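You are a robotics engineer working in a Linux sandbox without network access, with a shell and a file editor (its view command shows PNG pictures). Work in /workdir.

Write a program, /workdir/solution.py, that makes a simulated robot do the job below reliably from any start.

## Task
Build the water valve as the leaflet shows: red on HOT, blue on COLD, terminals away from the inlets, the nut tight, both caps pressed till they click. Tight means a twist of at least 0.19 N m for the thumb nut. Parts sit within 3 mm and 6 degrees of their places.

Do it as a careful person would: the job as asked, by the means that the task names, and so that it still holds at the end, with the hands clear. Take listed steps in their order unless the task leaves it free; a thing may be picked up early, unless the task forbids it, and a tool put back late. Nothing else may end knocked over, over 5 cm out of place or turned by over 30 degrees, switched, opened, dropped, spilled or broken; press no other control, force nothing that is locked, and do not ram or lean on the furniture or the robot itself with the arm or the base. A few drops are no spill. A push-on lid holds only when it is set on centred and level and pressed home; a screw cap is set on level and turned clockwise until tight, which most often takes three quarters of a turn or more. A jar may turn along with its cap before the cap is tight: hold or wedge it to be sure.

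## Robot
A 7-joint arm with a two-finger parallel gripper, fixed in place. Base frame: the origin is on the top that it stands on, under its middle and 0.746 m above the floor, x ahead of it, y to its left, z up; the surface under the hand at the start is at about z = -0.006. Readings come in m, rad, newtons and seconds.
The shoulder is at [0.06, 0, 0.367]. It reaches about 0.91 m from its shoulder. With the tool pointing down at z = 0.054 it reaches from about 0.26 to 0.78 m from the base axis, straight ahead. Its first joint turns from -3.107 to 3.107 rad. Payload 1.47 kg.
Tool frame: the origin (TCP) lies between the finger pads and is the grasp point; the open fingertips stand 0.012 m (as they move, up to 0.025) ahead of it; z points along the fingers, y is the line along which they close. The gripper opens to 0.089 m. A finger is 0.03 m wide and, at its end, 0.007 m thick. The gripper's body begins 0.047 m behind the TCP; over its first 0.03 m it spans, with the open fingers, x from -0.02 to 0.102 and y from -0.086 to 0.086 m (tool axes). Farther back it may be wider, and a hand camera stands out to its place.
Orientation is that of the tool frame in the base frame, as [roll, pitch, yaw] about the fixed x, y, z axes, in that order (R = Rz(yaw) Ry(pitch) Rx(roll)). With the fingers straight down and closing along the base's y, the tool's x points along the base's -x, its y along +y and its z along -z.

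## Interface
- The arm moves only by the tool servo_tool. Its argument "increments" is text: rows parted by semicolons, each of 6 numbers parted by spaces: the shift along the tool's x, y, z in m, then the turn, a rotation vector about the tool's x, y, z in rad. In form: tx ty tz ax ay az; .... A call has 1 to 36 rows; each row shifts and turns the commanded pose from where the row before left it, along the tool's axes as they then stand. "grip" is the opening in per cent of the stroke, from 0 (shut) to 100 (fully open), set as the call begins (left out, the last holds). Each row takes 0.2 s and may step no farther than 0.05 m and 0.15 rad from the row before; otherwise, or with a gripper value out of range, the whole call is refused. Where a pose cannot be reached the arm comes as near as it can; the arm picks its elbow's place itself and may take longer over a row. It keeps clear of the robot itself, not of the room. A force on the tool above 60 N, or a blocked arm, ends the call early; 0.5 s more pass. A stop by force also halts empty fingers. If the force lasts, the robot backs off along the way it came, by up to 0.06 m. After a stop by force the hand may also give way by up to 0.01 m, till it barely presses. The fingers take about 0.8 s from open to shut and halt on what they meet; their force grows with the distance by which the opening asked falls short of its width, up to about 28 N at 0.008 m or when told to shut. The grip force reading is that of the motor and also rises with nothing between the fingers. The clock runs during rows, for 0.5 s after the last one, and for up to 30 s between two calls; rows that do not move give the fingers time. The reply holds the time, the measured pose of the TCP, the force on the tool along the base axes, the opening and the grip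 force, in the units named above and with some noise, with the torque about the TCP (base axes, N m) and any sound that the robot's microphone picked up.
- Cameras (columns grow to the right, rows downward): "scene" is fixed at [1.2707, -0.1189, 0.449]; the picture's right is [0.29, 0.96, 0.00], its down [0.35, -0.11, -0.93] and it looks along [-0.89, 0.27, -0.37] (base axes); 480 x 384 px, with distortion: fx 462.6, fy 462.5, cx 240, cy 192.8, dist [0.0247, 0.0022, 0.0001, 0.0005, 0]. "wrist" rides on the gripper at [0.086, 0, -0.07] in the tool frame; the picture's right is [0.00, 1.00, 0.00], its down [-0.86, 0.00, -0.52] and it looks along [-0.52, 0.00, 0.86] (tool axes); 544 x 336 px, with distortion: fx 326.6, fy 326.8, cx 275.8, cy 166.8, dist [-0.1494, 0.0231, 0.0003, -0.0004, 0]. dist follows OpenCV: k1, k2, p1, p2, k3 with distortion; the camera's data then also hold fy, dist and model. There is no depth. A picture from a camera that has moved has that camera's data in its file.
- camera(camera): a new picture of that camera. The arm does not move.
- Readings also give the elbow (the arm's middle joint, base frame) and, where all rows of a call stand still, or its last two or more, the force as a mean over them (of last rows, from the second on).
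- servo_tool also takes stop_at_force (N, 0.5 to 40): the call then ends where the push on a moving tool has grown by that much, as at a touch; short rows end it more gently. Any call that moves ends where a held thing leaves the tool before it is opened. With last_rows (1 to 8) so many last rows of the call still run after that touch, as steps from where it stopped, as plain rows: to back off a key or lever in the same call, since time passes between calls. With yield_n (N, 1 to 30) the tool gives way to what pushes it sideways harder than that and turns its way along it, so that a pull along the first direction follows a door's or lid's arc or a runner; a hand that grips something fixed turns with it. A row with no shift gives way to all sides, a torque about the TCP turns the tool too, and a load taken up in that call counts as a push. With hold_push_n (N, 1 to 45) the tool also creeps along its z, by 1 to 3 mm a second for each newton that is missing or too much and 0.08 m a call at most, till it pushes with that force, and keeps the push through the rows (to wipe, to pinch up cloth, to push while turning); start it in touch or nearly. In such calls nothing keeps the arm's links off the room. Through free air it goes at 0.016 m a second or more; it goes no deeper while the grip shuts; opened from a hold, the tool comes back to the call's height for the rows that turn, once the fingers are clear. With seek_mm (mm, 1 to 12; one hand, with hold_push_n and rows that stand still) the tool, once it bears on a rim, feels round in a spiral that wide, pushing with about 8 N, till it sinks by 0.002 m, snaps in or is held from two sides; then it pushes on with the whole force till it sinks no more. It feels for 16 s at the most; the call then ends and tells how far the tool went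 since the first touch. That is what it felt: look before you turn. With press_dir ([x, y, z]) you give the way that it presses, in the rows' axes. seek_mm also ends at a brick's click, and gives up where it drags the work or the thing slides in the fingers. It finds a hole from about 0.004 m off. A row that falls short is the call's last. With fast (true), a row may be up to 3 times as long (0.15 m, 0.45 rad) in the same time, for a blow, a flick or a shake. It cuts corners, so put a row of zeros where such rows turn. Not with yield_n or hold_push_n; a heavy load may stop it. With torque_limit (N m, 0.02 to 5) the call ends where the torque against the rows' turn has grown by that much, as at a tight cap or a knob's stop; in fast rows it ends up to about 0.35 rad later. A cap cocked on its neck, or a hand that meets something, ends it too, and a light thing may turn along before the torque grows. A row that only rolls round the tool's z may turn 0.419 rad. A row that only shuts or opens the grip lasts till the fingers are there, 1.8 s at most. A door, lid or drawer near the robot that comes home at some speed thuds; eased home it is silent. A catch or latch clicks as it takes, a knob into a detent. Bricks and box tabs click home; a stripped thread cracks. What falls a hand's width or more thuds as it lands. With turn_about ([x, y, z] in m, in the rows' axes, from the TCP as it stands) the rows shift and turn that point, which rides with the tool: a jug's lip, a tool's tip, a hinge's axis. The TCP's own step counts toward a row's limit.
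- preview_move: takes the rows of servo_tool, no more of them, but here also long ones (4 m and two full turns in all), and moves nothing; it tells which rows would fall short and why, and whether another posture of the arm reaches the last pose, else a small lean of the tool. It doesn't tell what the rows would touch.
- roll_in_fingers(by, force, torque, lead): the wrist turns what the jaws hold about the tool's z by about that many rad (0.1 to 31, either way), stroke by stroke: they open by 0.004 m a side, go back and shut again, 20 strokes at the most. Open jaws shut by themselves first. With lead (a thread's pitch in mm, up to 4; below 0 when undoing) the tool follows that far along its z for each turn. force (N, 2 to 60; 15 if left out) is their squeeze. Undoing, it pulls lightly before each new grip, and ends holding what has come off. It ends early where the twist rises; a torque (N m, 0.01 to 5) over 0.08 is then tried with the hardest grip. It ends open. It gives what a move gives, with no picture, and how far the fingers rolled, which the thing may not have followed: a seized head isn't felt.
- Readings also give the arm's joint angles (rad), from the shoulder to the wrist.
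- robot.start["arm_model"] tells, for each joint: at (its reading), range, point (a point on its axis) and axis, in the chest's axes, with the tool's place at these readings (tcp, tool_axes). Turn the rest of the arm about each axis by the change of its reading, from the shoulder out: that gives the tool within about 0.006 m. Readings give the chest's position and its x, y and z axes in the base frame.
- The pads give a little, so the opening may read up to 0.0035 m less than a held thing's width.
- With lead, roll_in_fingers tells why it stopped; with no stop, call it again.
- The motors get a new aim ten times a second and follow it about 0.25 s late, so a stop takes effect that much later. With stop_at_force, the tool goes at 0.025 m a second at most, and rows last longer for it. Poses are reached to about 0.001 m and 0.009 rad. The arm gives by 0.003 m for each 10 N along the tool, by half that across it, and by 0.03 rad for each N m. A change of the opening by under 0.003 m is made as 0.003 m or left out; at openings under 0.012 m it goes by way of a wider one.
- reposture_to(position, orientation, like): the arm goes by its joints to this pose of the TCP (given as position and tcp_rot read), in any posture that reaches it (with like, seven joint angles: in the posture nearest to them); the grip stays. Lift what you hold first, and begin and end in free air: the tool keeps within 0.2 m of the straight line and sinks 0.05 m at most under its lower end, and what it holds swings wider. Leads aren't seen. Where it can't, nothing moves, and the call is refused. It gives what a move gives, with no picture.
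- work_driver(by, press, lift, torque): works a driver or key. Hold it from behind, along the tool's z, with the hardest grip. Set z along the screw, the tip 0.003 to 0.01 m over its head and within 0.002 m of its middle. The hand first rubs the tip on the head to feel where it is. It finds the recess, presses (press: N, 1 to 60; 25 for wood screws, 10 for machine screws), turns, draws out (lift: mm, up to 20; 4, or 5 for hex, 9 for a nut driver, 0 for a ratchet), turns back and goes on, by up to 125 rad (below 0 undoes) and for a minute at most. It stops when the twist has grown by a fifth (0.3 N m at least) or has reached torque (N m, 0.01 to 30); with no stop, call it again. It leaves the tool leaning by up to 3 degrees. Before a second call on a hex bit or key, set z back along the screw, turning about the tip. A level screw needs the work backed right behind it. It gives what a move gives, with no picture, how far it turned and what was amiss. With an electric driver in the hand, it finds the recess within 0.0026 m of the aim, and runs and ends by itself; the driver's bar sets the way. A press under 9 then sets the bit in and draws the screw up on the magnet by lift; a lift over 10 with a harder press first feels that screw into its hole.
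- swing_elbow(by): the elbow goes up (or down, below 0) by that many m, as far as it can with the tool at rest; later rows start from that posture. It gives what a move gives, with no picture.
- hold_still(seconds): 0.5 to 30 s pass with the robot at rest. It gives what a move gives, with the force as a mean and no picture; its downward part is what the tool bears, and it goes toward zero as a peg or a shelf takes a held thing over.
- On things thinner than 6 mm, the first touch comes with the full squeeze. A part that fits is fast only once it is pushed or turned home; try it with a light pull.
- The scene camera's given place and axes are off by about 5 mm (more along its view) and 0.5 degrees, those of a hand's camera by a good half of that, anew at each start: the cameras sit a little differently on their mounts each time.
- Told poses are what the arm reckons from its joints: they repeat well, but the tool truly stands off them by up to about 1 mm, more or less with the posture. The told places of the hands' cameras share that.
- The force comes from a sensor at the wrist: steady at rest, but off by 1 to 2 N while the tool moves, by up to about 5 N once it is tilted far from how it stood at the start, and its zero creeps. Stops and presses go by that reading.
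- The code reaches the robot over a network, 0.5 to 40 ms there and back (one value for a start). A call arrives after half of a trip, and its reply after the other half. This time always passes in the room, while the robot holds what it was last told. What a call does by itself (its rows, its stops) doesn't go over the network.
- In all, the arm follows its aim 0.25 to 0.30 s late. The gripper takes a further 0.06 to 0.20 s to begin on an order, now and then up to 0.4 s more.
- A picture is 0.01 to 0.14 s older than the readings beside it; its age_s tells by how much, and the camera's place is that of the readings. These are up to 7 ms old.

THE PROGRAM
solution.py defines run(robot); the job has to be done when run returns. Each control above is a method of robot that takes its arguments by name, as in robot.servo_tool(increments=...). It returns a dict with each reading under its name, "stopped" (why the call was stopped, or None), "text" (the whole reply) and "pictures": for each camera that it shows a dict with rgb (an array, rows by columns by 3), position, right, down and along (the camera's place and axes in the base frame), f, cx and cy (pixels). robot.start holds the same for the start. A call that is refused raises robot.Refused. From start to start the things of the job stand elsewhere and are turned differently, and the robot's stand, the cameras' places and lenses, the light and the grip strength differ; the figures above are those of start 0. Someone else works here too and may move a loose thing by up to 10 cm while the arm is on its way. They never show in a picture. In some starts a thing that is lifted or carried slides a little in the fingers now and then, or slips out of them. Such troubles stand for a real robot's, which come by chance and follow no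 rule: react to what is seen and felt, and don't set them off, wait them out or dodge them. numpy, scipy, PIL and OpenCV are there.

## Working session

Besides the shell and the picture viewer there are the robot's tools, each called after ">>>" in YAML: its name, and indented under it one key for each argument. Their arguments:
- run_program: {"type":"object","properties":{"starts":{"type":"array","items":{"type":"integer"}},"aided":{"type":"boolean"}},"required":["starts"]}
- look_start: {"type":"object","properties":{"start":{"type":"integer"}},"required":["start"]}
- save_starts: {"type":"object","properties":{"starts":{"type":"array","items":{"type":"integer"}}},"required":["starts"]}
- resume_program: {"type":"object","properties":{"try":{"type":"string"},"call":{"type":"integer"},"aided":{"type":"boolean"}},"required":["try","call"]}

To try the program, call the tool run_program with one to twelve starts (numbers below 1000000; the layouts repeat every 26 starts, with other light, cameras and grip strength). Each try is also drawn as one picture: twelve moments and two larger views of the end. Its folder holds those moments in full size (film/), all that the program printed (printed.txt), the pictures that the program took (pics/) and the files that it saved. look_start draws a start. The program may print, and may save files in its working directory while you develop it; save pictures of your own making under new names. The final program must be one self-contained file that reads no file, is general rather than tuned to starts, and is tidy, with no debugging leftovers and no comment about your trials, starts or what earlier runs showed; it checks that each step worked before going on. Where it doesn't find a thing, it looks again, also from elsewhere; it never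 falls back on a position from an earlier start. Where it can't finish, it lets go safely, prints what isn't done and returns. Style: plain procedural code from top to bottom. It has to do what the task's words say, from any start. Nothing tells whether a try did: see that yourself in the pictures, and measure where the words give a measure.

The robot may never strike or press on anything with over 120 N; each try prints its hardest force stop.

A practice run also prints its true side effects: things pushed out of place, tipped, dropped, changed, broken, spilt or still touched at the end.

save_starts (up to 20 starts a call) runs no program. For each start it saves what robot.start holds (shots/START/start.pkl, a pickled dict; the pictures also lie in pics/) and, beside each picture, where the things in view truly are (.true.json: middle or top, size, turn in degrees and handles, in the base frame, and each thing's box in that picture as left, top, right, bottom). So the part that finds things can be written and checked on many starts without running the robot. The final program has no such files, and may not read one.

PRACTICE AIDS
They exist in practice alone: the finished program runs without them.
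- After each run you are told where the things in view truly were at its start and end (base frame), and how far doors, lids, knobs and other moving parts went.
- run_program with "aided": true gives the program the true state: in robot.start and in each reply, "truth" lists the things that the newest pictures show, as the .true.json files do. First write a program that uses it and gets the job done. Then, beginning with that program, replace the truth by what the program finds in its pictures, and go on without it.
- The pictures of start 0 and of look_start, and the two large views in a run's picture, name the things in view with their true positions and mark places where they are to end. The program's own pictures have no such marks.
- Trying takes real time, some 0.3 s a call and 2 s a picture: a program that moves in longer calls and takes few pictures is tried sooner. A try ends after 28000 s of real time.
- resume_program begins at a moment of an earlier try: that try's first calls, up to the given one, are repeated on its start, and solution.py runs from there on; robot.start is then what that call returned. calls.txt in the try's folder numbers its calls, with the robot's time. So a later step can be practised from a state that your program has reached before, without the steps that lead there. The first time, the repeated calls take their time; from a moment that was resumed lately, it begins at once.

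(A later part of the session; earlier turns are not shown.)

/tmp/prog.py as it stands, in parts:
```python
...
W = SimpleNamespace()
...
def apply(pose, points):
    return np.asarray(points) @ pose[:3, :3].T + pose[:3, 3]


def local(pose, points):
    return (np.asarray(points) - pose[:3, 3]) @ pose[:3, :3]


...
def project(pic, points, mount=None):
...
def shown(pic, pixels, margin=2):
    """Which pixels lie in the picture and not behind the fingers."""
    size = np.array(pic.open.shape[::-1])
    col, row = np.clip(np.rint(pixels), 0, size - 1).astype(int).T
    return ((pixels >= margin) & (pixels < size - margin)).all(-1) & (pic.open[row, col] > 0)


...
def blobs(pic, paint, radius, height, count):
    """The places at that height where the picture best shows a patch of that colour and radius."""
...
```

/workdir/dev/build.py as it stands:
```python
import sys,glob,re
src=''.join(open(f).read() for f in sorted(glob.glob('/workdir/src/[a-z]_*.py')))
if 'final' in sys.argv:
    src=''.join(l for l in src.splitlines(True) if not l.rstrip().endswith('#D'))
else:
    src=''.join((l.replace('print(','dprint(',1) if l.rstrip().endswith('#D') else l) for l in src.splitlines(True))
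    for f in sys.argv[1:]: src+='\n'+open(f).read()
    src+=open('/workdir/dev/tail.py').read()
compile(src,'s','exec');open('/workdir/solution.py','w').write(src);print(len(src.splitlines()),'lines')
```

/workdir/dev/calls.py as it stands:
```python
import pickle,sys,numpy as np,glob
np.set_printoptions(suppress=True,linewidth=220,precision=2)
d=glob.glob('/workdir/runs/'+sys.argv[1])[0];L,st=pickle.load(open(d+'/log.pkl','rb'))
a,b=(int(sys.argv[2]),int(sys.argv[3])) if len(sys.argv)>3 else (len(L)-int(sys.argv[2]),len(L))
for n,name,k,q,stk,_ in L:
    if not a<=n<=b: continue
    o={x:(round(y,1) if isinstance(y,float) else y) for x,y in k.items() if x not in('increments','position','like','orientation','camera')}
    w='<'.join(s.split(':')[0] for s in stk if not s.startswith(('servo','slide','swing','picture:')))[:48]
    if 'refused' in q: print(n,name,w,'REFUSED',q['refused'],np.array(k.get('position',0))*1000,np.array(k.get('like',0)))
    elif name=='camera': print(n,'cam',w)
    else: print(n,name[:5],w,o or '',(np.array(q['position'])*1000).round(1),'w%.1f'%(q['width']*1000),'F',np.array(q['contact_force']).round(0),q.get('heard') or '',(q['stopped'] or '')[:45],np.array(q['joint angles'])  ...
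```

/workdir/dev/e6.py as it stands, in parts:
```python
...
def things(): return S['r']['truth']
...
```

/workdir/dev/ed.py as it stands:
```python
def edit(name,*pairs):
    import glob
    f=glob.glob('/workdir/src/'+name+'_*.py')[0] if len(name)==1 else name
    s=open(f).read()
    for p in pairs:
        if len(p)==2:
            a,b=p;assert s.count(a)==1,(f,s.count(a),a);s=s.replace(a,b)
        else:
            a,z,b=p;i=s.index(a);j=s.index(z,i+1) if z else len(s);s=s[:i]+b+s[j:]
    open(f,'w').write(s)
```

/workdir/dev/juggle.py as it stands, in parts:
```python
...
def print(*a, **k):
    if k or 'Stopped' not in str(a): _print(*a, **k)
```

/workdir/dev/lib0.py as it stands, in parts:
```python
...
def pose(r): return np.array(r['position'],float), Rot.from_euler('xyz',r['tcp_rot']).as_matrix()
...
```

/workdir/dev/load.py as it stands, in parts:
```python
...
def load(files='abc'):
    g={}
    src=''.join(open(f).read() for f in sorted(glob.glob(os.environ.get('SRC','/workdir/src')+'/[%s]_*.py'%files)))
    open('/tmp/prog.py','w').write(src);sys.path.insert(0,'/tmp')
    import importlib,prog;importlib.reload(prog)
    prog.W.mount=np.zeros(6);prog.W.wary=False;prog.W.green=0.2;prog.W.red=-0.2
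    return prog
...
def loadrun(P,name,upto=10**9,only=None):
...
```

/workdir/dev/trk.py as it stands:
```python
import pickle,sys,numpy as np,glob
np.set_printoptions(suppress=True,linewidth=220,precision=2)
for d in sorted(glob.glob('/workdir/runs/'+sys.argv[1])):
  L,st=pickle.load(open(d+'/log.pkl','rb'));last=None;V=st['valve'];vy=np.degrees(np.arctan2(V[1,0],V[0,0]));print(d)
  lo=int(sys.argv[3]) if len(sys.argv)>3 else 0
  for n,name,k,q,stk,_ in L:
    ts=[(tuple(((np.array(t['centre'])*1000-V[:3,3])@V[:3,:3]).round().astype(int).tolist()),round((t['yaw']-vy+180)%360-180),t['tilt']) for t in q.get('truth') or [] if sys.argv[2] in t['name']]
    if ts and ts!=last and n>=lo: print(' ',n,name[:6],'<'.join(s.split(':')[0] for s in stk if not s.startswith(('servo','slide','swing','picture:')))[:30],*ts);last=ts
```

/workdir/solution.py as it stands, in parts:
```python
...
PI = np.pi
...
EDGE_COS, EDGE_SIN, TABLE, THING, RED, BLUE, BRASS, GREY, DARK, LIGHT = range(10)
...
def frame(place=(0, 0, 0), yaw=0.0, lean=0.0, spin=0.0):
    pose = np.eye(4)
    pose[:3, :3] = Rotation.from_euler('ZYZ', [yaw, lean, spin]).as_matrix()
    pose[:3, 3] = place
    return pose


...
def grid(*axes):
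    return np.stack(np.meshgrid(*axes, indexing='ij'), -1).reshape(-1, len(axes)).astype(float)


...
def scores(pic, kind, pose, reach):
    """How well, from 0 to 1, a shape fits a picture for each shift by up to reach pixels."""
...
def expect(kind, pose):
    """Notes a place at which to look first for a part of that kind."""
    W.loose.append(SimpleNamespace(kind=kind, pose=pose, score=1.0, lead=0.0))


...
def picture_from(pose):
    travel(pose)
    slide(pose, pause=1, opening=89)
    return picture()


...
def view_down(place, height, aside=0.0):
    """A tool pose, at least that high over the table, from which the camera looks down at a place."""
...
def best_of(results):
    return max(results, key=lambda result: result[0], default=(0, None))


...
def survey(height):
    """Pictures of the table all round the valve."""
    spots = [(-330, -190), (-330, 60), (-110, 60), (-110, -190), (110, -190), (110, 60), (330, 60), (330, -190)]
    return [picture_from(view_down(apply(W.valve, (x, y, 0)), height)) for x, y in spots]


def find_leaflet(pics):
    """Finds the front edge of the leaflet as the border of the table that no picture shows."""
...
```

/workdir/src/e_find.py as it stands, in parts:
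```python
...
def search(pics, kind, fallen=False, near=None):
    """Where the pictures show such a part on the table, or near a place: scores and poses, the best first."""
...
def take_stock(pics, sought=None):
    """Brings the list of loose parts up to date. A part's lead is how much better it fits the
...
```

>>> run_program:
  starts: [55,56,58,61,64,67,69,72]
  aided: true

```text
start 55: the program ran to its end; ended at 1482 s after 917 calls; force stops 0; side effects: none; picture: runs/031_start55/film.png
truly, at the start (base frame, m): valve diaphragm middle [0.523, 0.184, 0.0], turned -150.0 degrees; valve plunger middle [0.399, -0.068, 0.008], turned 111.0 degrees; guide tube middle [0.334, 0.129, 0.019], turned 17.0 degrees; red solenoid middle [0.192, -0.253, 0.005], turned 117.0 degrees; inlet screen middle [0.569, 0.261, 0.003], turned -70.0 degrees; valve diaphragm middle [0.628, 0.061, 0.0], turned -8.0 degrees; valve plunger middle [0.776, 0.245, 0.008], turned -111.0 degrees; guide tube middle [0.311, 0.228, 0.019], turned -12.0 degrees; blue solenoid middle [0.141, -0.188, 0.005], turned -32.0 degrees; inlet screen middle [0.654, 0.214, 0.003], turned 0.0 degrees; yoke plate middle [0.309, -0.131, 0.005], turned -163.0 degrees; red dust cap middle [0.259, 0.126, 0.005], turned -83.0 degrees; blue dust cap middle [0.429, 0.243, 0.005], turned -155.0 degrees; thumb nut middle [0.159, -0.092, 0.0], turned 166.0 degrees; leaflet middle [0.694, -0.1, 0.124], turned -129.0 degrees; plate rest middle [0.309, -0.131, -0.002], turned -163.0 degrees
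truly, at the end (base frame, m): valve diaphragm middle [0.523, 0.184, 0.0], turned -150.0 degrees; valve plunger middle [0.399, -0.068, 0.008], turned 111.0 degrees; guide tube middle [0.334, 0.129, 0.019], turned 17.0 degrees; red solenoid middle [0.123, -0.088, 0.005], turned 17.0 degrees; inlet screen middle [0.569, 0.261, 0.003], turned -70.0 degrees; valve diaphragm middle [0.628, 0.061, 0.0], turned -8.0 degrees; valve plunger middle [0.776, 0.245, 0.008], turned -111.0 degrees; guide tube middle [0.311, 0.228, 0.019], turned -12.0 degrees; blue solenoid middle [0.131, -0.126, 0.005], turned -54.0 degrees; inlet screen middle [0.654, 0.214, 0.003], turned 0.0 degrees; yoke plate middle [0.309, -0.131, 0.005], turned -163.0 degrees; red dust cap middle [0.259, 0.126, 0.005], turned -83.0 degrees; blue dust cap middle [0.429, 0.243, 0.005], turned -155.0 degrees; thumb nut middle [0.157, -0.05, 0.0], turned 162.0 degrees; plate rest middle [0.309, -0.131, -0.002], turned -163.0 degrees; enamel mug middle [0.241, -0.534, 0.032], turned -103.0 degrees
blue solenoid: it is no longer where it was seen; trying again
real 1890 cpu 398 mem 343

start 56: the program ran to its end; ended at 1721 s after 1013 calls; force stops 0; side effects: none; picture: runs/031_start56/film.png
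truly, at the start (base frame, m): valve diaphragm middle [0.378, 0.227, 0.001], turned -110.0 degrees; valve plunger middle [0.196, 0.027, 0.008], turned 70.0 degrees; guide tube middle [0.448, -0.028, 0.02], turned 46.0 degrees; red solenoid middle [0.739, 0.13, 0.005], turned -67.0 degrees; inlet screen middle [0.337, 0.091, 0.004], turned 136.0 degrees; valve diaphragm middle [0.377, 0.148, 0.001], turned 95.0 degrees; valve plunger middle [0.628, 0.088, 0.008], turned -81.0 degrees; guide tube middle [0.549, 0.251, 0.02], turned 163.0 degrees; blue solenoid middle [0.824, 0.188, 0.005], turned 13.0 degrees; inlet screen middle [0.47, 0.202, 0.004], turned -163.0 degrees; yoke plate middle [0.711, 0.203, 0.006], turned -16.0 degrees; red dust cap middle [0.87, 0.025, 0.005], turned -8.0 degrees; blue dust cap middle [0.591, -0.042, 0.005], turned -72.0 degrees; thumb nut middle [0.716, -0.036, 0.001], turned 164.0 degrees
truly, at the end (base frame, m): valve diaphragm middle [0.378, 0.227, 0.001], turned -110.0 degrees; valve plunger middle [0.196, 0.027, 0.008], turned 70.0 degrees; guide tube middle [0.448, -0.028, 0.02], turned 46.0 degrees; red solenoid middle [0.799, 0.052, 0.006], turned 98.0 degrees; inlet screen middle [0.337, 0.091, 0.004], turned 136.0 degrees; valve diaphragm middle [0.377, 0.148, 0.001], turned 95.0 degrees; valve plunger middle [0.628, 0.088, 0.008], turned -81.0 degrees; guide tube middle [0.549, 0.251, 0.02], turned 163.0 degrees; blue solenoid middle [0.895, 0.144, 0.006], turned 178.0 degrees; inlet screen middle [0.47, 0.202, 0.004], turned -163.0 degrees; yoke plate middle [0.714, 0.222, -0.006], turned 8.0 degrees; red dust cap middle [0.87, 0.025, 0.005], turned -8.0 degrees; blue dust cap middle [0.597, 0.026, 0.005], turned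 10.0 degrees; thumb nut middle [0.718, -0.035, 0.001], turned 162.0 degrees; plate rest middle [0.733, 0.411, -0.002], turned 83.0 degrees; leaflet middle [0.45, 0.402, 0.125], turned 10.0 degrees
red solenoid: it slipped out of the fingers; trying again
blue solenoid: it slipped out of the fingers; trying again
blue solenoid: it slipped out of the fingers; trying again
blue solenoid: it slipped out of the fingers; trying again
real 2177 cpu 501 mem 384

start 58: the program ran to its end; ended at 1541 s after 950 calls; force stops 0; side effects: none; picture: runs/031_start58/film.png
truly, at the start (base frame, m): valve diaphragm middle [0.361, 0.129, 0.005], turned 13.0 degrees; valve plunger middle [0.293, -0.019, 0.012], turned -113.0 degrees; guide tube middle [0.255, -0.043, 0.024], turned 108.0 degrees; red solenoid middle [0.545, -0.12, 0.009], turned -65.0 degrees; inlet screen middle [0.478, -0.038, 0.008], turned -35.0 degrees; valve diaphragm middle [0.321, -0.187, 0.005], turned 162.0 degrees; valve plunger middle [0.333, 0.194, 0.012], turned 91.0 degrees; guide tube middle [0.402, -0.253, 0.024], turned -81.0 degrees; blue solenoid middle [0.482, -0.435, 0.009], turned 168.0 degrees; inlet screen middle [0.249, 0.113, 0.008], turned 70.0 degrees; yoke plate middle [0.617, -0.223, 0.01], turned -73.0 degrees; red dust cap middle [0.68, -0.194, 0.009], turned 139.0 degrees; blue dust cap middle [0.596, -0.3, 0.009], turned 39.0 degrees; thumb nut middle [0.474, -0.269, 0.005], turned -116.0 degrees; leaflet middle [0.582, 0.079, 0.129], turned -54.0 degrees; plunger holder middle [0.348, 0.055, 0.003], turned -51.0 degrees
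truly, at the end (base frame, m): valve diaphragm middle [0.361, 0.129, 0.005], turned 13.0 degrees; valve plunger middle [0.293, -0.019, 0.012], turned -113.0 degrees; guide tube middle [0.255, -0.043, 0.024], turned 108.0 degrees; red solenoid middle [0.596, -0.15, 0.009], turned 148.0 degrees; inlet screen middle [0.478, -0.038, 0.008], turned -35.0 degrees; valve diaphragm middle [0.321, -0.187, 0.005], turned 162.0 degrees; valve plunger middle [0.333, 0.194, 0.012], turned 91.0 degrees; guide tube middle [0.397, -0.245, 0.024], turned -92.0 degrees; blue solenoid middle [0.526, -0.469, 0.009], turned 155.0 degrees; inlet screen middle [0.249, 0.113, 0.008], turned 70.0 degrees; yoke plate middle [0.617, -0.223, 0.01], turned -73.0 degrees; red dust cap middle [0.68, -0.194, 0.009], turned 139.0 degrees; blue dust cap middle [0.596, -0.3, 0.009], turned 39.0 degrees; thumb nut middle [0.474, -0.268, 0.005], turned -116.0 degrees; plate rest middle [0.617, -0.223, 0.002], turned -73.0 degrees; leaflet middle [0.582, 0.079, 0.129], turned -54.0 degrees
blue solenoid: it slipped out of the fingers; trying again
red solenoid: it is no longer where it was seen; trying again
real 1976 cpu 445 mem 365

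start 61: the program ran to its end; ended at 1580 s after 985 calls; force stops 0; side effects: valve coil cold on the floor; picture: runs/031_start61/film.png
truly, at the start (base frame, m): valve diaphragm middle [0.29, -0.025, 0.008], turned 49.0 degrees; valve plunger middle [0.439, 0.134, 0.016], turned 28.0 degrees; guide tube middle [0.57, -0.117, 0.027], turned 170.0 degrees; red solenoid middle [0.681, -0.335, 0.013], turned 11.0 degrees; inlet screen middle [0.237, 0.201, 0.011], turned 0.0 degrees; valve diaphragm middle [0.224, 0.014, 0.008], turned 122.0 degrees; valve plunger middle [0.253, 0.12, 0.016], turned -150.0 degrees; guide tube middle [0.302, 0.236, 0.027], turned 124.0 degrees; blue solenoid middle [0.556, -0.302, 0.013], turned 130.0 degrees; inlet screen middle [0.479, 0.063, 0.011], turned -40.0 degrees; yoke plate middle [0.67, -0.096, 0.013], turned -40.0 degrees; red dust cap middle [0.311, -0.206, 0.013], turned -140.0 degrees; blue dust cap middle [0.63, -0.193, 0.013], turned -126.0 degrees; thumb nut middle [0.311, -0.098, 0.008], turned 141.0 degrees; plate rest middle [0.67, -0.096, 0.006], turned -40.0 degrees; plunger holder middle [0.343, 0.14, 0.016], turned -41.0 degrees
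truly, at the end (base frame, m): valve diaphragm middle [0.29, -0.025, 0.008], turned 49.0 degrees; valve plunger middle [0.439, 0.134, 0.016], turned 28.0 degrees; guide tube middle [0.57, -0.117, 0.027], turned 170.0 degrees; red solenoid middle [0.547, -0.195, 0.013], turned 52.0 degrees; inlet screen middle [0.237, 0.201, 0.011], turned 0.0 degrees; valve diaphragm middle [0.224, 0.014, 0.008], turned 122.0 degrees; valve plunger middle [0.253, 0.12, 0.016], turned -150.0 degrees; guide tube middle [0.302, 0.236, 0.027], turned 124.0 degrees; inlet screen middle [0.479, 0.063, 0.011], turned -40.0 degrees; yoke plate middle [0.67, -0.096, 0.013], turned -40.0 degrees; red dust cap middle [0.311, -0.206, 0.013], turned -140.0 degrees; blue dust cap middle [0.63, -0.193, 0.013], turned -126.0 degrees; thumb nut middle [0.311, -0.098, 0.008], turned 141.0 degrees; plate rest middle [0.67, -0.096, 0.006], turned -40.0 degrees
FAILED blue solenoid it was not found 549
real 1976 cpu 450 mem 364

start 64: the program ran to its end; ended at 1537 s after 1013 calls; force stops 0; side effects: none; picture: runs/031_start64/film.png
truly, at the start (base frame, m): valve diaphragm middle [0.134, 0.456, 0.006], turned -156.0 degrees; valve plunger middle [0.378, 0.411, 0.014], turned 15.0 degrees; guide tube middle [0.38, 0.157, 0.025], turned 157.0 degrees; red solenoid middle [0.431, 0.388, 0.011], turned -64.0 degrees; inlet screen middle [0.208, 0.137, 0.009], turned 43.0 degrees; valve diaphragm middle [0.132, 0.281, 0.006], turned -84.0 degrees; valve plunger middle [0.322, 0.209, 0.014], turned -158.0 degrees; guide tube middle [0.452, 0.155, 0.025], turned 95.0 degrees; blue solenoid middle [0.316, 0.09, 0.011], turned -109.0 degrees; inlet screen middle [0.095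, 0.39, 0.009], turned -120.0 degrees; yoke plate middle [0.561, 0.298, 0.011], turned 6.0 degrees; red dust cap middle [0.729, 0.455, 0.011], turned 137.0 degrees; blue dust cap middle [0.779, 0.363, 0.011], turned -39.0 degrees; thumb nut middle [0.69, 0.271, 0.006], turned -110.0 degrees; plunger holder middle [0.225, 0.358, 0.014], turned 4.0 degrees; leaflet middle [0.401, 0.578, 0.13], turned 16.0 degrees
truly, at the end (base frame, m): valve diaphragm middle [0.134, 0.456, 0.006], turned -156.0 degrees; valve plunger middle [0.229, 0.423, 0.002], turned -74.0 degrees; guide tube middle [0.38, 0.157, 0.025], turned 157.0 degrees; red solenoid middle [0.321, 0.432, 0.011], turned 138.0 degrees; inlet screen middle [0.208, 0.137, 0.009], turned 43.0 degrees; valve diaphragm middle [0.132, 0.281, 0.006], turned -84.0 degrees; valve plunger middle [0.322, 0.209, 0.014], turned -158.0 degrees; guide tube middle [0.452, 0.155, 0.025], turned 95.0 degrees; blue solenoid middle [0.25, -0.07, 0.011], turned -51.0 degrees; inlet screen middle [0.095, 0.39, 0.009], turned -120.0 degrees; yoke plate middle [0.561, 0.298, 0.011], turned 6.0 degrees; red dust cap middle [0.729, 0.455, 0.011], turned 137.0 degrees; blue dust cap middle [0.779, 0.363, 0.011], turned -39.0 degrees; thumb nut middle [0.69, 0.271, 0.006], turned -110.0 degrees; leaflet middle [0.401, 0.578, 0.13], turned 16.0 degrees; plate rest middle [0.561, 0.298, 0.004], turned 6.0 degrees
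FAILED blue solenoid it was not found 446
real 1842 cpu 406 mem 366

start 67: the program ran to its end; ended at 1500 s after 868 calls; force stops 0; side effects: none; picture: runs/031_start67/film.png
truly, at the start (base frame, m): valve diaphragm middle [0.111, 0.431, -0.001], turned -68.0 degrees; valve plunger middle [0.357, 0.112, 0.006], turned 146.0 degrees; guide tube middle [0.245, 0.152, 0.018], turned 77.0 degrees; red solenoid middle [0.624, 0.226, 0.003], turned 32.0 degrees; inlet screen middle [0.403, -0.026, 0.002], turned -6.0 degrees; valve diaphragm middle [0.293, 0.222, -0.001], turned -106.0 degrees; valve plunger middle [0.171, 0.206, 0.006], turned -38.0 degrees; guide tube middle [0.347, 0.32, 0.018], turned 144.0 degrees; blue solenoid middle [0.543, 0.078, 0.003], turned 111.0 degrees; inlet screen middle [0.346, 0.064, 0.002], turned 58.0 degrees; yoke plate middle [0.601, 0.312, 0.004], turned -24.0 degrees; red dust cap middle [0.811, 0.283, 0.003], turned 26.0 degrees; blue dust cap middle [0.734, 0.242, 0.003], turned -98.0 degrees; thumb nut middle [0.608, -0.021, -0.001], turned -116.0 degrees
truly, at the end (base frame, m): valve diaphragm middle [0.111, 0.431, -0.001], turned -68.0 degrees; valve plunger middle [0.357, 0.112, 0.006], turned 146.0 degrees; guide tube middle [0.245, 0.152, 0.018], turned 77.0 degrees; red solenoid middle [0.546, 0.254, 0.003], turned -97.0 degrees; inlet screen middle [0.403, -0.026, 0.002], turned -6.0 degrees; valve diaphragm middle [0.293, 0.222, -0.001], turned -106.0 degrees; valve plunger middle [0.171, 0.206, 0.006], turned -38.0 degrees; guide tube middle [0.347, 0.32, 0.018], turned 144.0 degrees; blue solenoid middle [0.693, 0.093, 0.004], turned -57.0 degrees; inlet screen middle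 [0.346, 0.064, 0.002], turned 58.0 degrees; yoke plate middle [0.601, 0.312, 0.004], turned -24.0 degrees; red dust cap middle [0.811, 0.283, 0.003], turned 26.0 degrees; blue dust cap middle [0.734, 0.242, 0.003], turned -98.0 degrees; thumb nut middle [0.608, -0.021, -0.001], turned -116.0 degrees; plate rest middle [0.601, 0.312, -0.004], turned -24.0 degrees; leaflet middle [0.536, 0.469, 0.123], turned 3.0 degrees
red solenoid: it is no longer where it was seen; trying again
real 1911 cpu 421 mem 352

start 69: the program ran to its end; ended at 1561 s after 884 calls; force stops 0; side effects: valve coil cold was dropped, not set down; valve coil hot was dropped, not set down; picture: runs/031_start69/film.png
truly, at the start (base frame, m): valve diaphragm middle [0.55, 0.006, 0.007], turned 107.0 degrees; valve plunger middle [0.433, 0.009, 0.014], turned 134.0 degrees; guide tube middle [0.408, -0.27, 0.026], turned -110.0 degrees; red solenoid middle [0.519, -0.241, 0.011], turned -143.0 degrees; inlet screen middle [0.606, -0.107, 0.01], turned 73.0 degrees; valve diaphragm middle [0.654, 0.104, 0.007], turned -37.0 degrees; valve plunger middle [0.614, -0.159, 0.014], turned 153.0 degrees; guide tube middle [0.533, 0.106, 0.026], turned -79.0 degrees; blue solenoid middle [0.176, -0.066, 0.011], turned 37.0 degrees; inlet screen middle [0.863, -0.171, 0.01], turned 173.0 degrees; yoke plate middle [0.275, -0.202, 0.012], turned -155.0 degrees; red dust cap middle [0.371, -0.117, 0.011], turned -122.0 degrees; blue dust cap middle [0.425, 0.061, 0.011], turned 136.0 degrees; thumb nut middle [0.326, 0.082, 0.007], turned -146.0 degrees
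truly, at the end (base frame, m): valve diaphragm middle [0.55, 0.006, 0.007], turned 107.0 degrees; valve plunger middle [0.433, 0.009, 0.014], turned 134.0 degrees; guide tube middle [0.404, -0.275, 0.026], turned -107.0 degrees; red solenoid middle [0.487, -0.265, 0.011], turned 16.0 degrees; inlet screen middle [0.606, -0.107, 0.01], turned 73.0 degrees; valve diaphragm middle [0.654, 0.104, 0.007], turned -37.0 degrees; valve plunger middle [0.616, -0.157, 0.014], turned 153.0 degrees; guide tube middle [0.533, 0.106, 0.026], turned -79.0 degrees; blue solenoid middle [0.368, -0.024, 0.012], turned 31.0 degrees; inlet screen middle [0.863, -0.171, 0.01], turned 173.0 degrees; yoke plate middle [0.275, -0.202, 0.012], turned -155.0 degrees; red dust cap middle [0.377, -0.116, 0.011], turned -123.0 degrees; blue dust cap middle [0.425, 0.061, 0.011], turned 136.0 degrees; thumb nut middle [0.326, 0.082, 0.007], turned -146.0 degrees; plate rest middle [0.275, -0.202, 0.004], turned -155.0 degrees; leaflet middle [0.407, -0.417, 0.131], turned 173.0 degrees
red solenoid: it is no longer where it was seen; trying again
real 1930 cpu 461 mem 351

start 72: the program ran to its end; ended at 1371 s after 855 calls; force stops 0; side effects: none; picture: runs/031_start72/film.png
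truly, at the start (base frame, m): valve diaphragm middle [0.275, 0.079, -0.001], turned 79.0 degrees; valve plunger middle [0.359, 0.017, 0.006], turned -120.0 degrees; guide tube middle [0.507, 0.237, 0.018], turned 92.0 degrees; red solenoid middle [0.538, 0.15, 0.003], turned 103.0 degrees; inlet screen middle [0.152, 0.112, 0.002], turned -31.0 degrees; valve diaphragm middle [0.342, 0.301, -0.001], turned -160.0 degrees; guide tube middle [0.224, 0.16, 0.018], turned 20.0 degrees; blue solenoid middle [0.508, 0.012, 0.003], turned -137.0 degrees; inlet screen middle [0.35, 0.057, 0.002], turned -128.0 degrees; yoke plate middle [0.61, 0.249, 0.004], turned 7.0 degrees; red dust cap middle [0.738, 0.177, 0.003], turned 50.0 degrees; blue dust cap middle [0.408, 0.069, 0.003], turned -41.0 degrees; thumb nut middle [0.663, 0.017, -0.001], turned 86.0 degrees; plate rest middle [0.61, 0.249, -0.004], turned 7.0 degrees
truly, at the end (base frame, m): valve diaphragm middle [0.271, 0.079, -0.001], turned 77.0 degrees; valve plunger middle [0.359, 0.017, 0.006], turned -120.0 degrees; guide tube middle [0.507, 0.237, 0.018], turned 92.0 degrees; red solenoid middle [0.526, 0.103, 0.004], turned 27.0 degrees; inlet screen middle [0.152, 0.112, 0.002], turned -31.0 degrees; valve diaphragm middle [0.342, 0.301, -0.001], turned -160.0 degrees; guide tube middle [0.224, 0.16, 0.018], turned 20.0 degrees; blue solenoid middle [0.385, -0.162, 0.004], turned 143.0 degrees; inlet screen middle [0.318, 0.045, 0.0], turned -56.0 degrees; yoke plate middle [0.61, 0.249, 0.004], turned 7.0 degrees; red dust cap middle [0.738, 0.177, 0.003], turned 50.0 degrees; blue dust cap middle [0.302, 0.076, 0.003], turned -41.0 degrees; thumb nut middle [0.663, 0.017, -0.001], turned 86.0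 degrees; plate rest middle [0.61, 0.249, -0.004], turned 7.0 degrees; leaflet middle [0.544, 0.418, 0.123], turned -7.0 degrees
real 1789 cpu 379 mem 338
```

```bash
cd /workdir/dev; for d in ../runs/031*; do echo -n "${d:8} "; grep DONE $d/dev.txt | sed 's/.*DONE \(...\)[a-z ]*\(\[.*\]\).*/\1\2/' | tr '\n' ' '; echo; done; awk -F'[# ]' '$2<450' ../runs/031_start64/dev.txt | grep -vE "mouth|block|there|held|patch" | tail -22 | cut -c1-140; python3 trk.py 031_start64 'blue sol' | tail -3; python3 trk.py 031_start56 'plate rest' | head; grep -E "DROP|SETB" ../runs/031_start56/dev.txt | tr '\n' ' '
```

```text
031_start55 red[(0, 0)] red[(0, -1)] red[(0, 0)] red[(0, 0)] blu[(0, 0)] blu[(0, 0)] blu[(0, 0)] 
031_start56 red[(0, 0)] red[(0, 1)] red[(0, 0)] red[(0, 0)] red[(0, 1)] blu[(0, 0)] blu[(0, 0)] 
031_start58 blu[(0, -1)] blu[(0, 1)] blu[(0, -1)] blu[(0, 0)] red[(0, -1)] red[(0, -1)] red[(0, 1)] 
031_start61 blu[(0, 0)] blu[(0, 0)] red[(0, 1)] red[(0, 1)] red[(0, 0)] 
031_start64 blu[(0, 1)] blu[(0, 0)] blu[(0, 1)] red[(0, 0)] red[(0, 0)] red[(0, 0)] red[(0, 0)] 
031_start67 red[(0, -1)] red[(0, 0)] red[(0, 0)] red[(0, 0)] blu[(0, -1)] blu[(0, -1)] 
031_start69 red[(0, 1)] red[(0, 0)] red[(0, 0)] red[(0, 1)] blu[(0, 0)] blu[(0, 1)] blu[(0, 0)] 
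031_start72 blu[(0, 0)] blu[(0, 0)] blu[(0, 0)] blu[(0, 0)] red[(0, 0)] red[(0, 0)] red[(0, 0)] red[(0, 0)] thu[(0, 86)] 
#123   ends 1.01
#123 grasp 3.1 polar [288.37   3.54  34.88  -0.64   0.  ] grip [ 9.   -0.   36.55] yaw -1.05 [32. 45.] None 0
#136 DONE blue solenoid [(0, 0)] 208.7
#140 DROP blue solenoid
#150 locate blue solenoid [342. 104.] 1.0 None
#180 on valve blue solenoid 0.0 False
#212 locate blue solenoid [243. -26.] 0.72 [243.   -26.     1.     0.82   0.25]
#212   ends 1.19
#234   round 7 0.83 [  0.     0.     1.   242.65 -25.85  -2.3 ]
#234   ends 1.01
#234 grasp 8.4 polar [189.74   3.04  33.72   0.94   0.15] grip [-3.21  0.04 36.42] yaw -1.92 [31.95 44.95] 0.15 1413
#249 set down [570.  85.  -2.] [517.03   3.31  33.11   0.     0.15]
#268 locate blue solenoid [561.  84.] 1.0 [561.    84.     1.     0.79   0.21]
#268   ends 0.36
#289   round 7 0.8 [  0.     0.     1.   561.44  83.61  -2.3 ]
#289   ends 0.98
#289 grasp 3.2 polar [502.68   3.29  34.91   0.87   0.  ] grip [ 9.   -0.   36.55] yaw -1.05 [32. 45.] None 4
#302 DONE blue solenoid [(0, 1)] 453.9
#306 DROP blue solenoid
#316 locate blue solenoid [342. 104.] 1.0 None
#346 on valve blue solenoid 0.0 False
#422 on valve blue solenoid 0.0 False
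  303 repost travel<fit<do_step<do_step ((-71, -212, 150), -103, 0)
  304 servo_ fit<do_step<do_step ((-80, -211, 111), -69, 21)
  305 servo_ set_fingers<fit<do_step<do_ste ((-190, -380, 13), -55, 90)
/workdir/runs/031_start56
  17 repost travel<picture_from<survey<loo ((224, 38, 6), -20, 0)
  926 servo_ take<take<fetch<do_step<do_ste ((250, 197, 6), 46, 0)
  927 servo_ recover<do_step<do_step ((262, 243, 6), 79, 0)
#87 DROP red solenoid #282 SETBACK it slipped out of the fingers #489 DROP red solenoid #597 DROP red solenoid #646 DROP red solenoid #671 SETBACK it slipped out of the fingers #766 SETBACK it slipped out of the fingers #926 SETBACK it slipped out of the fingers #1009 DROP blue solenoid 
```

```bash
cd /workdir/dev; for s in 56 58; do grep -B4 "SETBACK it slipped" ../runs/031_start$s/dev.txt | grep -E "grasp|held" | cut -c1-170; done; python3 calls.py 031_start56 921 927 | cut -c1-200; python3 trk.py 031_start56 'blue sol' 900 | head -5; python3 trk.py 031_start56 'yoke' 900 | head -5; cat > v5.py <<'E'
from load import *
P=load('abcdefg');W=P.W
pics,_=loadrun(P,'031_start64',446,lambda n,s:n>346 and any('survey' in x for x in s))
c=P.apply(W.valve,(-190,-380,13))
for p in pics:
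    px=P.project(p,c)
    if P.shown(p,px): print(p.n,px.round(),[P.local(W.valve,q)[:2].round() for q in P.blobs(p,P.BLUE,18,W.table+16,8)[0]])
E
python3 v5.py
```

```text
#277   held [ 8.7   0.34 36.32] [ 8.71  0.44 36.28] [ 8.71 -0.03 36.28] [-0. -0.] 31.9
#656 grasp 11.9 polar [772.84   3.35  23.45   0.89  -0.8 ] grip [-6.73  0.   35.94] yaw -2.27 [31.88 44.88] -0.8 55
#669   held [-7.23 -0.   36.33] [-6.7   0.16 35.27] [-6.7   0.92 35.27] [-0.02 -0.02] 31.1
#761   held [-8.87 -0.04 37.08] [-8.79 -0.33 36.99] [-8.79 -0.03 36.99] [0.01 0.01] 31.9
#912 grasp 2.8 polar [658.92   3.32  20.41   0.13  -0.8 ] grip [ 9.33 -7.5  12.11] yaw -0.0 [47. 60.] 0.6 83
#924   held [ 8.83 -7.09 12.91] [ 8.91 -7.07 12.89] [ 8.91 -7.5  12.89] [0. 0.] 46.8
#626   held [-14.56  -7.53  25.88] [-14.52  -7.34  25.89] [-14.52  -7.5   25.89] [0.07 0.07] 46.7
921 servo take<take<fetch<do_step<do_step {'stop_at_force': 4} [704.7 119.   24. ] w59.9 F [-1.  0. -0.]   
922 servo take<take<fetch<do_step<do_step {'stop_at_force': 2.5} [707.7 120.   20.5] w59.9 F [-1.  1.  0.]   
923 cam still_there<take<take<fetch<do_step<do_step
924 servo set_fingers<take<take<fetch<do_step<do_step {'grip': 0.0} [707.6 120.1  21.3] w46.8 F [-1.  1.  0.]   
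925 servo take<take<fetch<do_step<do_step  [707.4 119.7  24.5] w46.8 F [-1.  1. -2.]   
926 servo take<take<fetch<do_step<do_step {'stop_at_force': 8} [707.2 119.3  81.8] w33.3 F [-1.  1.  0.]  stopped in row 12: the held thing left the to 
927 servo recover<do_step<do_step  [693.3 114.6  95.7] w0.0 F [-1.  0.  0.]   
/workdir/runs/031_start56
  900 camera picture_from<pictures_round<lo ((230, -42, 13), 13, 180)
  925 servo_ take<take<fetch<do_step<do_ste ((229, -42, 17), 13, 180)
  926 servo_ take<take<fetch<do_step<do_ste ((238, 22, 14), -67, 0)
  927 servo_ recover<do_step<do_step ((238, 23, 13), -68, 0)
/workdir/runs/031_start56
  900 camera picture_from<pictures_round<lo ((224, 38, 14), -20, 0)
  926 servo_ take<take<fetch<do_step<do_ste ((228, 56, 2), 4, 0)
373 [396. 231.] [array([-198., -368.]), array([ 28., -66.])]
382 [379. 259.] [array([-192., -372.]), array([ 30., -77.])]
```

```bash
cd /workdir/dev; grep -h -A1 " held " ../runs/031*/dev.txt | grep -v "^--" | paste - - | awk '{s=($0~/slipped/); match($0,/ [0-9.]+\t/); w=substr($0,RSTART,RLENGTH)+0; k=(w>35)?"pins":(w<29?"ends":"round"); n[k]++; f[k]+=s} END{for(k in n) print k,n[k],f[k]}'; cat >> v5.py <<'E'
pics=[p for p in pics if p.n<395];vars(W).update(pics[-1].state);W.wary=False;k='blue solenoid'
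print([(round(s,2),P.local(W.valve,p[:3,3]).round(),p[:3,2]) for f in (0,1) for s,p in P.search(pics,k,f)])
print([(q.kind,round(q.score,2),round(q.lead,2),P.local(W.valve,q.pose[:3,3]).round()) for q in P.take_stock(pics,k) if np.linalg.norm(q.pose[:3,3]-c)<50])
E
python3 v5.py
```

```text
pins 33 1
round 70 1
ends 2 0
373 [396. 231.] [array([-198., -368.]), array([ 28., -66.])]
382 [379. 259.] [array([-192., -372.]), array([ 30., -77.])]
[(np.float32(0.59), array([368.,  14.,   0.]), array([0., 0., 1.])), (np.float32(0.54), array([371.,  24.,  16.]), array([-0.21, -0.98,  0.  ]))]
[]
```

```bash
cd /workdir/dev; cat > e.py <<'E'
from ed import edit
edit('e',("def survey(","def find_leaflet(",'''def survey(height, wide=False):
    """Pictures of the table all round the valve; a wide survey also covers where parts may roll to."""
    near = [(-330, -190), (-330, 60), (-110, 60), (-110, -190), (110, -190), (110, 60), (330, 60), (330, -190)]
    spots = [apply(W.valve, (x, y, 0)) for x, y in near]
    if wide:
        spots += [spot for spot in apply(W.valve, grid((330, 110, -110, -330), (-370,), (0,))) if spot[0] > 160]
    return [picture_from(view_down(spot, height)) for spot in spots]


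'''),
("""        scores = np.tensordot(np.float32(sign), windows[index[:, 0], index[:, 1]], 1) / len(sign)
        found.append((scores.max(), W.valve @ frame(places[scores.argmax()], yaw)))""","""        merit = np.tensordot(np.float32(sign), windows[index[:, 0], index[:, 1]], 1) / len(sign)
        found.append((merit.max(), W.valve @ frame(places[merit.argmax()], yaw)))"""),
("""    score, W.leaflet = best_of(found)
    print('leaflet', round(float(score), 2), ""","""    W.leaflet = best_of(found)[1]
    print('leaflet', """),
('''    """Finds a loose part of that kind and measures it from close by; gives it and the pictures."""''',"        for _ in range(8):",
'''    """Finds a loose part of that kind and measures it from close by; gives it and the pictures.
    Each further round surveys the table anew from another height and follows up weaker hunches."""
    empty = []
    for height, least, enough in ((None, 0.45, 0.5), (230, 0.4, 0.5), (300, 0.3, 0.44), (180, 0.2, 0.42)):
        last_round = height == 180
        W.wary = (kind in W.astray or height is not None) and not last_round
        if height:
            take_stock(survey(height, wide=height == 300 or last_round), kind)
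        if height == 300:
            expect(kind, W.valve)
        if last_round:
            empty = []
'''))
edit('g',("        except Setback as why:\n            print(f'{kind}: {why}","        except (Setback, W.robot.Refused) as why:\n            print(f'{kind}: {why}"),
("def do_step(kind, seat):\n",'def do_step(kind, seat):\n    """Fetches and fits one part, beginning anew after each setback."""\n'))
edit('z',("print('The valve is built.')","print('All parts are fitted.')"),("except (Trouble, Setback) as why","except (Trouble, Setback, robot.Refused) as why"),("suppress(Setback)","suppress(Setback, robot.Refused)"))
edit('a',("# Shapes stand on z = 0.","SIDES = ",'''# Shapes stand on z = 0. A cone is (colour, x, y, z0, z1, r0, r1), a box is
# (colour, x0, x1, y0, y1, z0, z1), a hole is (x, y, z0, z1, r). A plain is a circle (z, r) that
# shows no edge, and a pipe is a box that only hides things. mark is a radius that a part's mouth
# exceeds only at its foot. The valve's x runs from HOT to COLD, its y from the inlets to the outlet.
'''),
("# patch: colour","REVERSIBLE = ",'''# patch: colour, radius and height of what shows best from above
# width: how thick the part is where it is held
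# shoulder, tip: the height that the fingers must stay over, and that of their ends
# entry, seat: the height of its foot over the table where it meets the valve, and where it is home
# leans: how far its axis is from upright when it lies on another face
# steady: the lean from which it still falls back on its foot
Spec = namedtuple('Spec', 'patch width shoulder tip entry seat leans steady')
PARTS = {
    'diaphragm': Spec((THING, 12, 6), 13.2, 3, 8.5, 43.5, 36, (1.94, PI), 0.7),
    'plunger': Spec((GREY, 4, 31), 8, 0, 16.5, 53, 39, (PI / 2,), 0.1),
    'guide tube': Spec((GREY, 15, 14), 13.2, 19, 32, 71, 39, (1.78,), 0.3),
    'red solenoid': Spec((RED, 18, 16), 32, 0, 12, 94, 57.7, (PI / 2,), 0.45),
    'blue solenoid': Spec((BLUE, 18, 16), 32, 0, 12, 94, 57.7, (PI / 2,), 0.45),
    'yoke plate': Spec((BRASS, 24, 12), 26, -12, -5, 101, 83.7, (), 0),
    'thumb nut': Spec((BRASS, 13, 13), 24.8, 0, 6, 101, 86.7, (0.91, PI / 2, PI), 0.3),
    'inlet screen': Spec((GREY, 11, 12), 18.8, 0, 11, 60, 50, (PI / 2, PI), 0.35),
    'red cap': Spec((RED, 18, 14), 32, 0, 8, 72, 50, (PI / 2, PI), 0.45),
    'blue cap': Spec((BLUE, 18, 14), 32, 0, 8, 72, 50, (PI / 2, PI), 0.45),
}
'''),("from contextlib import suppress\n","from collections import namedtuple\nfrom contextlib import suppress\n"))
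E
python3 e.py; python3 build.py final; python3 -m pyflakes ../solution.py 2>&1 | head; python3 - <<'E'
import re,ast
s=open('/workdir/solution.py').read();t=ast.parse(s)
names=[n.name for n in t.body if isinstance(n,(ast.FunctionDef,ast.ClassDef))]+[x.id for n in t.body if isinstance(n,ast.Assign) for tt in n.targets for x in ast.walk(tt) if isinstance(x,ast.Name)]
print('unused',[n for n in names if len(re.findall(r'\b'+n+r'\b',s))<2])
for f in t.body:
    if isinstance(f,ast.FunctionDef):
        st={x.id for x in ast.walk(f) if isinstance(x,ast.Name) and isinstance(x.ctx,ast.Store)}|{a.arg for a in f.args.args};ld={x.id for x in ast.walk(f) if isinstance(x,ast.Name) and isinstance(x.ctx,ast.Load)}
        if st-ld-{'_'}: print(f.name,st-ld)
print([l.strip()[:70] for l in s.splitlines() if 'print(' in l]); print('truth' in s,'open(' in s,max(map(len,s.splitlines())), [i+1 for i,l in enumerate(s.splitlines()) if len(l)>130])
E
sed -n '/^def look_on_table/,/^def look_on_valve/p;/^def locate/,/^def known/p;/^def line_up/,$p' ../solution.py
```

```text
1481 lines
python3.13: No module named pyflakes
unused ['run']
["print('thumb nut: its twist could not be confirmed')", "print('A cap took the full push, but no click was heard.')", "print(f'{kind}: its terminals could not be seen to stand square')", "print(f'{kind}: {why}; trying again')", "print('All parts are fitted.')", "print(f'Stopped: {why}. Not fitted:', ', '.join(kind for kind, _, _ in"]
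False False 145 [290, 655, 765, 852, 854, 936, 1172]
def look_on_table(hunch):
    """Looks for a part near a place; gives its score, its pose and the pictures. A part that isn't
    plainly standing is also looked at from all round."""
    kind = hunch.kind
    pics = [picture_from(view_down(middle(kind, hunch.pose), 135, aside)) for aside in (-45, 45)]
    seen = [part for part in take_stock(pics, kind) if part.kind == kind and apart(part.pose, hunch.pose) < 45]
    W.loose = [other for other in W.loose if not any(other is same for same in seen)]
    part = max(seen, key=promise, default=None)
    if part is None or (part.lead < -0.05 and part.score - part.lead > 0.68):
        return 0, None, pics
    pose = foot_down(pics, kind, settle(pics, kind, part.pose, (0, 1, 2)))
    if kind not in W.astray and upright(pose) and part.score > 0.55 and part.lead > 0.05 and abs(pose - part.pose)[2, 3] < 4.5:
        return part.score, pose, pics

    pics += pictures_round(kind, part.pose)
    place = middle(kind, part.pose)
    score, pose = best_of(found for fallen in (False, True) for found in search(pics, kind, fallen, place))
    if score:
        pose = settle(pics, kind, pose, (0, 1, 2))
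    if score < 0.7 and len(pics) > 3:
        leaning_score, leaning = any_attitude(pics, kind, place)
        score, pose = best_of([(score, pose), (leaning_score - 0.05, leaning)])
    if not score or (part.rival not in (None, kind) and best_of(search(pics, part.rival, False, place))[0] > score + 0.03):
        return 0, None, pics
    return score, foot_down(pics, kind, pose), pics


def look_on_valve(kind):
def locate(kind):
    """Finds a loose part of that kind and measures it from close by; gives it and the pictures.
    Each further round surveys the table anew from another height and follows up weaker hunches."""
    empty = []
    for height, least, enough in ((None, 0.45, 0.5), (230, 0.4, 0.5), (300, 0.3, 0.44), (180, 0.2, 0.42)):
        last_round = height == 180
        W.wary = (kind in W.astray or height is not None) and not last_round
        if height:
            take_stock(survey(height, wide=height == 300 or last_round), kind)
        if height == 300:
            expect(kind, W.valve)
        if last_round:
            empty = []
        for _ in range(8):
            hunches = [part for part in W.loose if part.kind == kind and promise(part) > least
                       and (part.score > 0.62 or all(apart(part.pose, pose) > 30 for pose in empty))]
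            if not hunches:
                break
            hunch = max(hunches, key=promise)
            W.loose = [part for part in W.loose if part is not hunch]
            if hunch.pose is not W.valve and not on_worktop(hunch.pose[:3, 3]):
                continue
            score, pose, pics = look_on_valve(kind) if hunch.pose is W.valve else look_on_table(hunch)
            if score > enough:
                part = SimpleNamespace(kind=kind, pose=pose, score=max(score, 0.7), lead=1.0)
                W.loose = [other for other in W.loose if other.pose is not W.valve and not overlap(part, other)] + [part]
                return part, pics
            if score < 0.44:
                empty.append(hunch.pose)
    raise Trouble('it was not found')

# ---------------------------------------------------------------- taking parts

def known_things(skip=None):
def line_up(seat, looks=2):
    """Carries the held part to just above its place and looks whether it slid in the fingers; gives
    the tool pose at which it is home."""
    held, spec = W.held, PARTS[W.held.kind]
    home = placement(held.kind, seat, held.grip)[1]
    above = shifted(home, (spec.entry - spec.seat + 14) * UP)
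    travel(above)
    slide(above, step=20, pause=1)
    pic = picture()
    carried = W.tool @ np.linalg.inv(held.grip)
    if held.kind in IN_PLAIN_SIGHT:
        seen = refine([pic], held.kind, carried, range(6), (12, 8, 5, 3, 2))
        if looks and likeness(pic, held.kind, seen, 1) > likeness(pic, held.kind, carried, 1) + 0.1:
            held.grip = between(seen, W.tool)
            return line_up(seat, looks - 1)
    valve = refine([without(pic, W.fitted + [(held.kind, carried)])], 'valve', W.valve, (0, 1, 2))
    error = valve[:3, 3] - W.valve[:3, 3] + W.aim[:3, 3] - W.tool[:3, 3]
    return shifted(home, np.clip(error, -2.5, 2.5))


def lower_in(home):
    """Lowers the held part until it bears, feeling for the hole where it bears too soon."""
    kind, spec = W.held.kind, PARTS[W.held.kind]
    depth = spec.entry - spec.seat
    enough = {'yoke plate': 12, 'thumb nut': 9, 'red cap': 9, 'blue cap': 9}.get(kind, 1.5)
    spots = np.vstack([np.zeros((1, 6)), circle(0, 0, 0, 0.6, 6), circle(0, 0, 0, 1.2, 12)])[:, :3]
    for spot in spots if kind == 'yoke plate' else spots[:1]:
        slide(shifted(home, spot + (depth + 7) * UP), step=5, stop_at_force=3)
        slide(shifted(home, spot - 3 * UP), step=2, stop_at_force=3)
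        if W.tool[2, 3] - home[2, 3] > enough and kind != 'yoke plate':
            slide(shifted(home, -3 * UP), step=1, stop_at_force=6)
        if W.tool[2, 3] - home[2, 3] < enough:
            return
        if kind == 'yoke plate':
            slide(shifted(W.aim, 3 * UP))
    if kind != 'yoke plate':
        press(8, seek_mm=2.5)
    if kind == 'yoke plate' or W.tool[2, 3] - home[2, 3] > min(enough + 5, depth - 1.2):
        raise Setback('it did not go in')


def tighten():
    """Turns the thumb nut down until the twist is there with a margin, unwinding the wrist as it goes."""
    W.held, start = None, W.aim
    for _ in range(10):
        reply = note(W.robot.roll_in_fingers(by=9, force=25, torque=0.3, lead=1.0))
        if W.width < PARTS['thumb nut'].width - 4:
            lose('thumb nut')
            raise Setback('it fell off the stud')
        set_fingers(PARTS['thumb nut'].width + 12)
        slide(shifted(start, (W.tool[2, 3] - start[2, 3]) * UP))
        why = reply['stopped'] or ''
        if 'torque' in why or any(float(twist) > 0.24 for twist in re.findall(r'(\d+\.\d+) N m', why)):
            return
    print('thumb nut: its twist could not be confirmed')


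def touch_top(kind, seat):
    """Sets the fingertips on a fitted part; gives the tool pose at which they touch it when it is home."""
    opening = 0 if is_round(kind) else 18
    top = hand(apply(seat, (height_of(kind) + fingertip(opening)) * UP), yaw_of(W.aim))
    slide(shifted(W.aim, (top[2, 3] + 24 - W.aim[2, 3]) * UP), step=10)
    slide(shifted(top, 20 * UP), step=10, opening=opening, pause=3)
    slide(shifted(top, -6 * UP), step=1.5, stop_at_force=2.5)
    return top


def click_home():
    """Presses on a cap, harder and harder, until it clicks; the hand gives way to the sides."""
    for force in (20, 32, 45, 45):
        if 'snap' not in W.heard:
            press(force, rows=10, yield_n=2)
    if 'snap' not in W.heard:
        slide(shifted(W.aim, -3 * UP), step=0.5, pause=3)
    if 'snap' not in W.heard:
        print('A cap took the full push, but no click was heard.')
    press(2, rows=10, yield_n=1)


def square_up(kind, seat):
    """Looks at the terminals of a seated solenoid and turns it until they point the right way. One that
    is far out is taken off again."""
    for _ in range(5):
        pics = [picture_from(view_down(apply(seat, (0, 15, 0)), 145, aside)) for aside in (-30, 30)]
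        askew = yaw_of(between(seat, settle(pics, kind, seat)))
        part = SimpleNamespace(kind=kind, pose=seat @ frame(yaw=askew))
        if abs(askew) < 0.035:
            return
        grasp = choose_grasp(part, seat, [])
        if abs(askew) > 0.5:
            take(part, grasp, pics)
            raise Setback('its terminals point the wrong way')
        travel(grasp.tool)
        slide(grasp.tool @ frame((0, 0, -50)), opening=grasp.opening, pause=3)
        slide(grasp.tool @ frame((0, 0, -4)), step=4, stop_at_force=3)
        if W.tool[2, 3] < grasp.tool[2, 3] + 9:
            set_fingers(0)
            slide(seat @ frame(yaw=-askew) @ between(seat, W.aim), pause=1, stop_at_force=15)
            let_go(5)
        else:
            W.misses.append(grasp.tool)
        slide(W.aim @ frame((0, 0, -50)), step=10)
    print(f'{kind}: its terminals could not be seen to stand square')


def fit(kind, seat):
    """Puts the held part in its place, lets go and feels that it sits there."""
    home = line_up(seat)
    W.heard = ''
    lower_in(home)
    if kind == 'thumb nut':
        tighten()
    else:
        let_go(5)
    top = touch_top(kind, seat)
    if W.tool[2, 3] > top[2, 3] + 2.5:
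        press(8, seek_mm=2)
    rise = W.tool[2, 3] - top[2, 3]
    if kind == 'thumb nut' and rise > 2.5:
        raise Trouble('the thumb nut did not go down')
    if not -4 < rise < 2.5:
        lose(kind)
        raise Setback('it does not sit in its place')
    if kind.endswith('cap'):
        click_home()
    slide(shifted(top, 20 * UP), step=5)
    if kind.endswith('solenoid'):
        square_up(kind, seat)
    W.fitted.append((kind, seat))


def recover():
    """Gets the hand clear and empty after a setback."""
    slide(drawn_back(W.aim @ frame((0, 0, -20)), 100), step=12)
    if W.held:
        set_down(tilt_of(W.aim))


def do_step(kind, seat):
    """Fetches and fits one part, beginning anew after each setback."""
    for attempt in range(10):
        try:
            if attempt:
                recover()
            fetch(kind, seat)
            return fit(kind, seat)
        except (Setback, W.robot.Refused) as why:
            print(f'{kind}: {why}; trying again')
    raise Trouble('it went wrong too often')


def look_round():
    """Finds the valve, the leaflet and the loose parts."""
    first = find_valve()
    W.overview = survey(335) + [first]
    find_leaflet(W.overview)
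    pics = W.overview + measure_valve()
    find_leaflet(pics)
    travel(W.aim)
    take_stock(pics)
    W.fixtures = KDTree(clutter(pics, W.valve[:3, 3], 500))


def run(robot):
    vars(W).update(robot=robot, mount=np.zeros(6), table=-6.0, green=0.2, red=-0.2, leaflet=None,
                   heard='', held=None, misses=[], loose=[], fitted=[], astray=set(), wary=False)
    note(robot.start)
    try:
        slide(shifted(W.aim, max(390 - W.aim[2, 3], 0) * UP), opening=89)
        look_round()
        for kind, x, y in STEPS:
            do_step(kind, W.valve @ frame((x, y, PARTS[kind].seat)))
        print('All parts are fitted.')
    except (Trouble, Setback, robot.Refused) as why:
        print(f'Stopped: {why}. Not fitted:', ', '.join(kind for kind, _, _ in STEPS[len(W.fitted):]))
    for _ in range(3):
        with suppress(Setback, robot.Refused):
            recover()
            slide(overhead(W.aim))
            return
```

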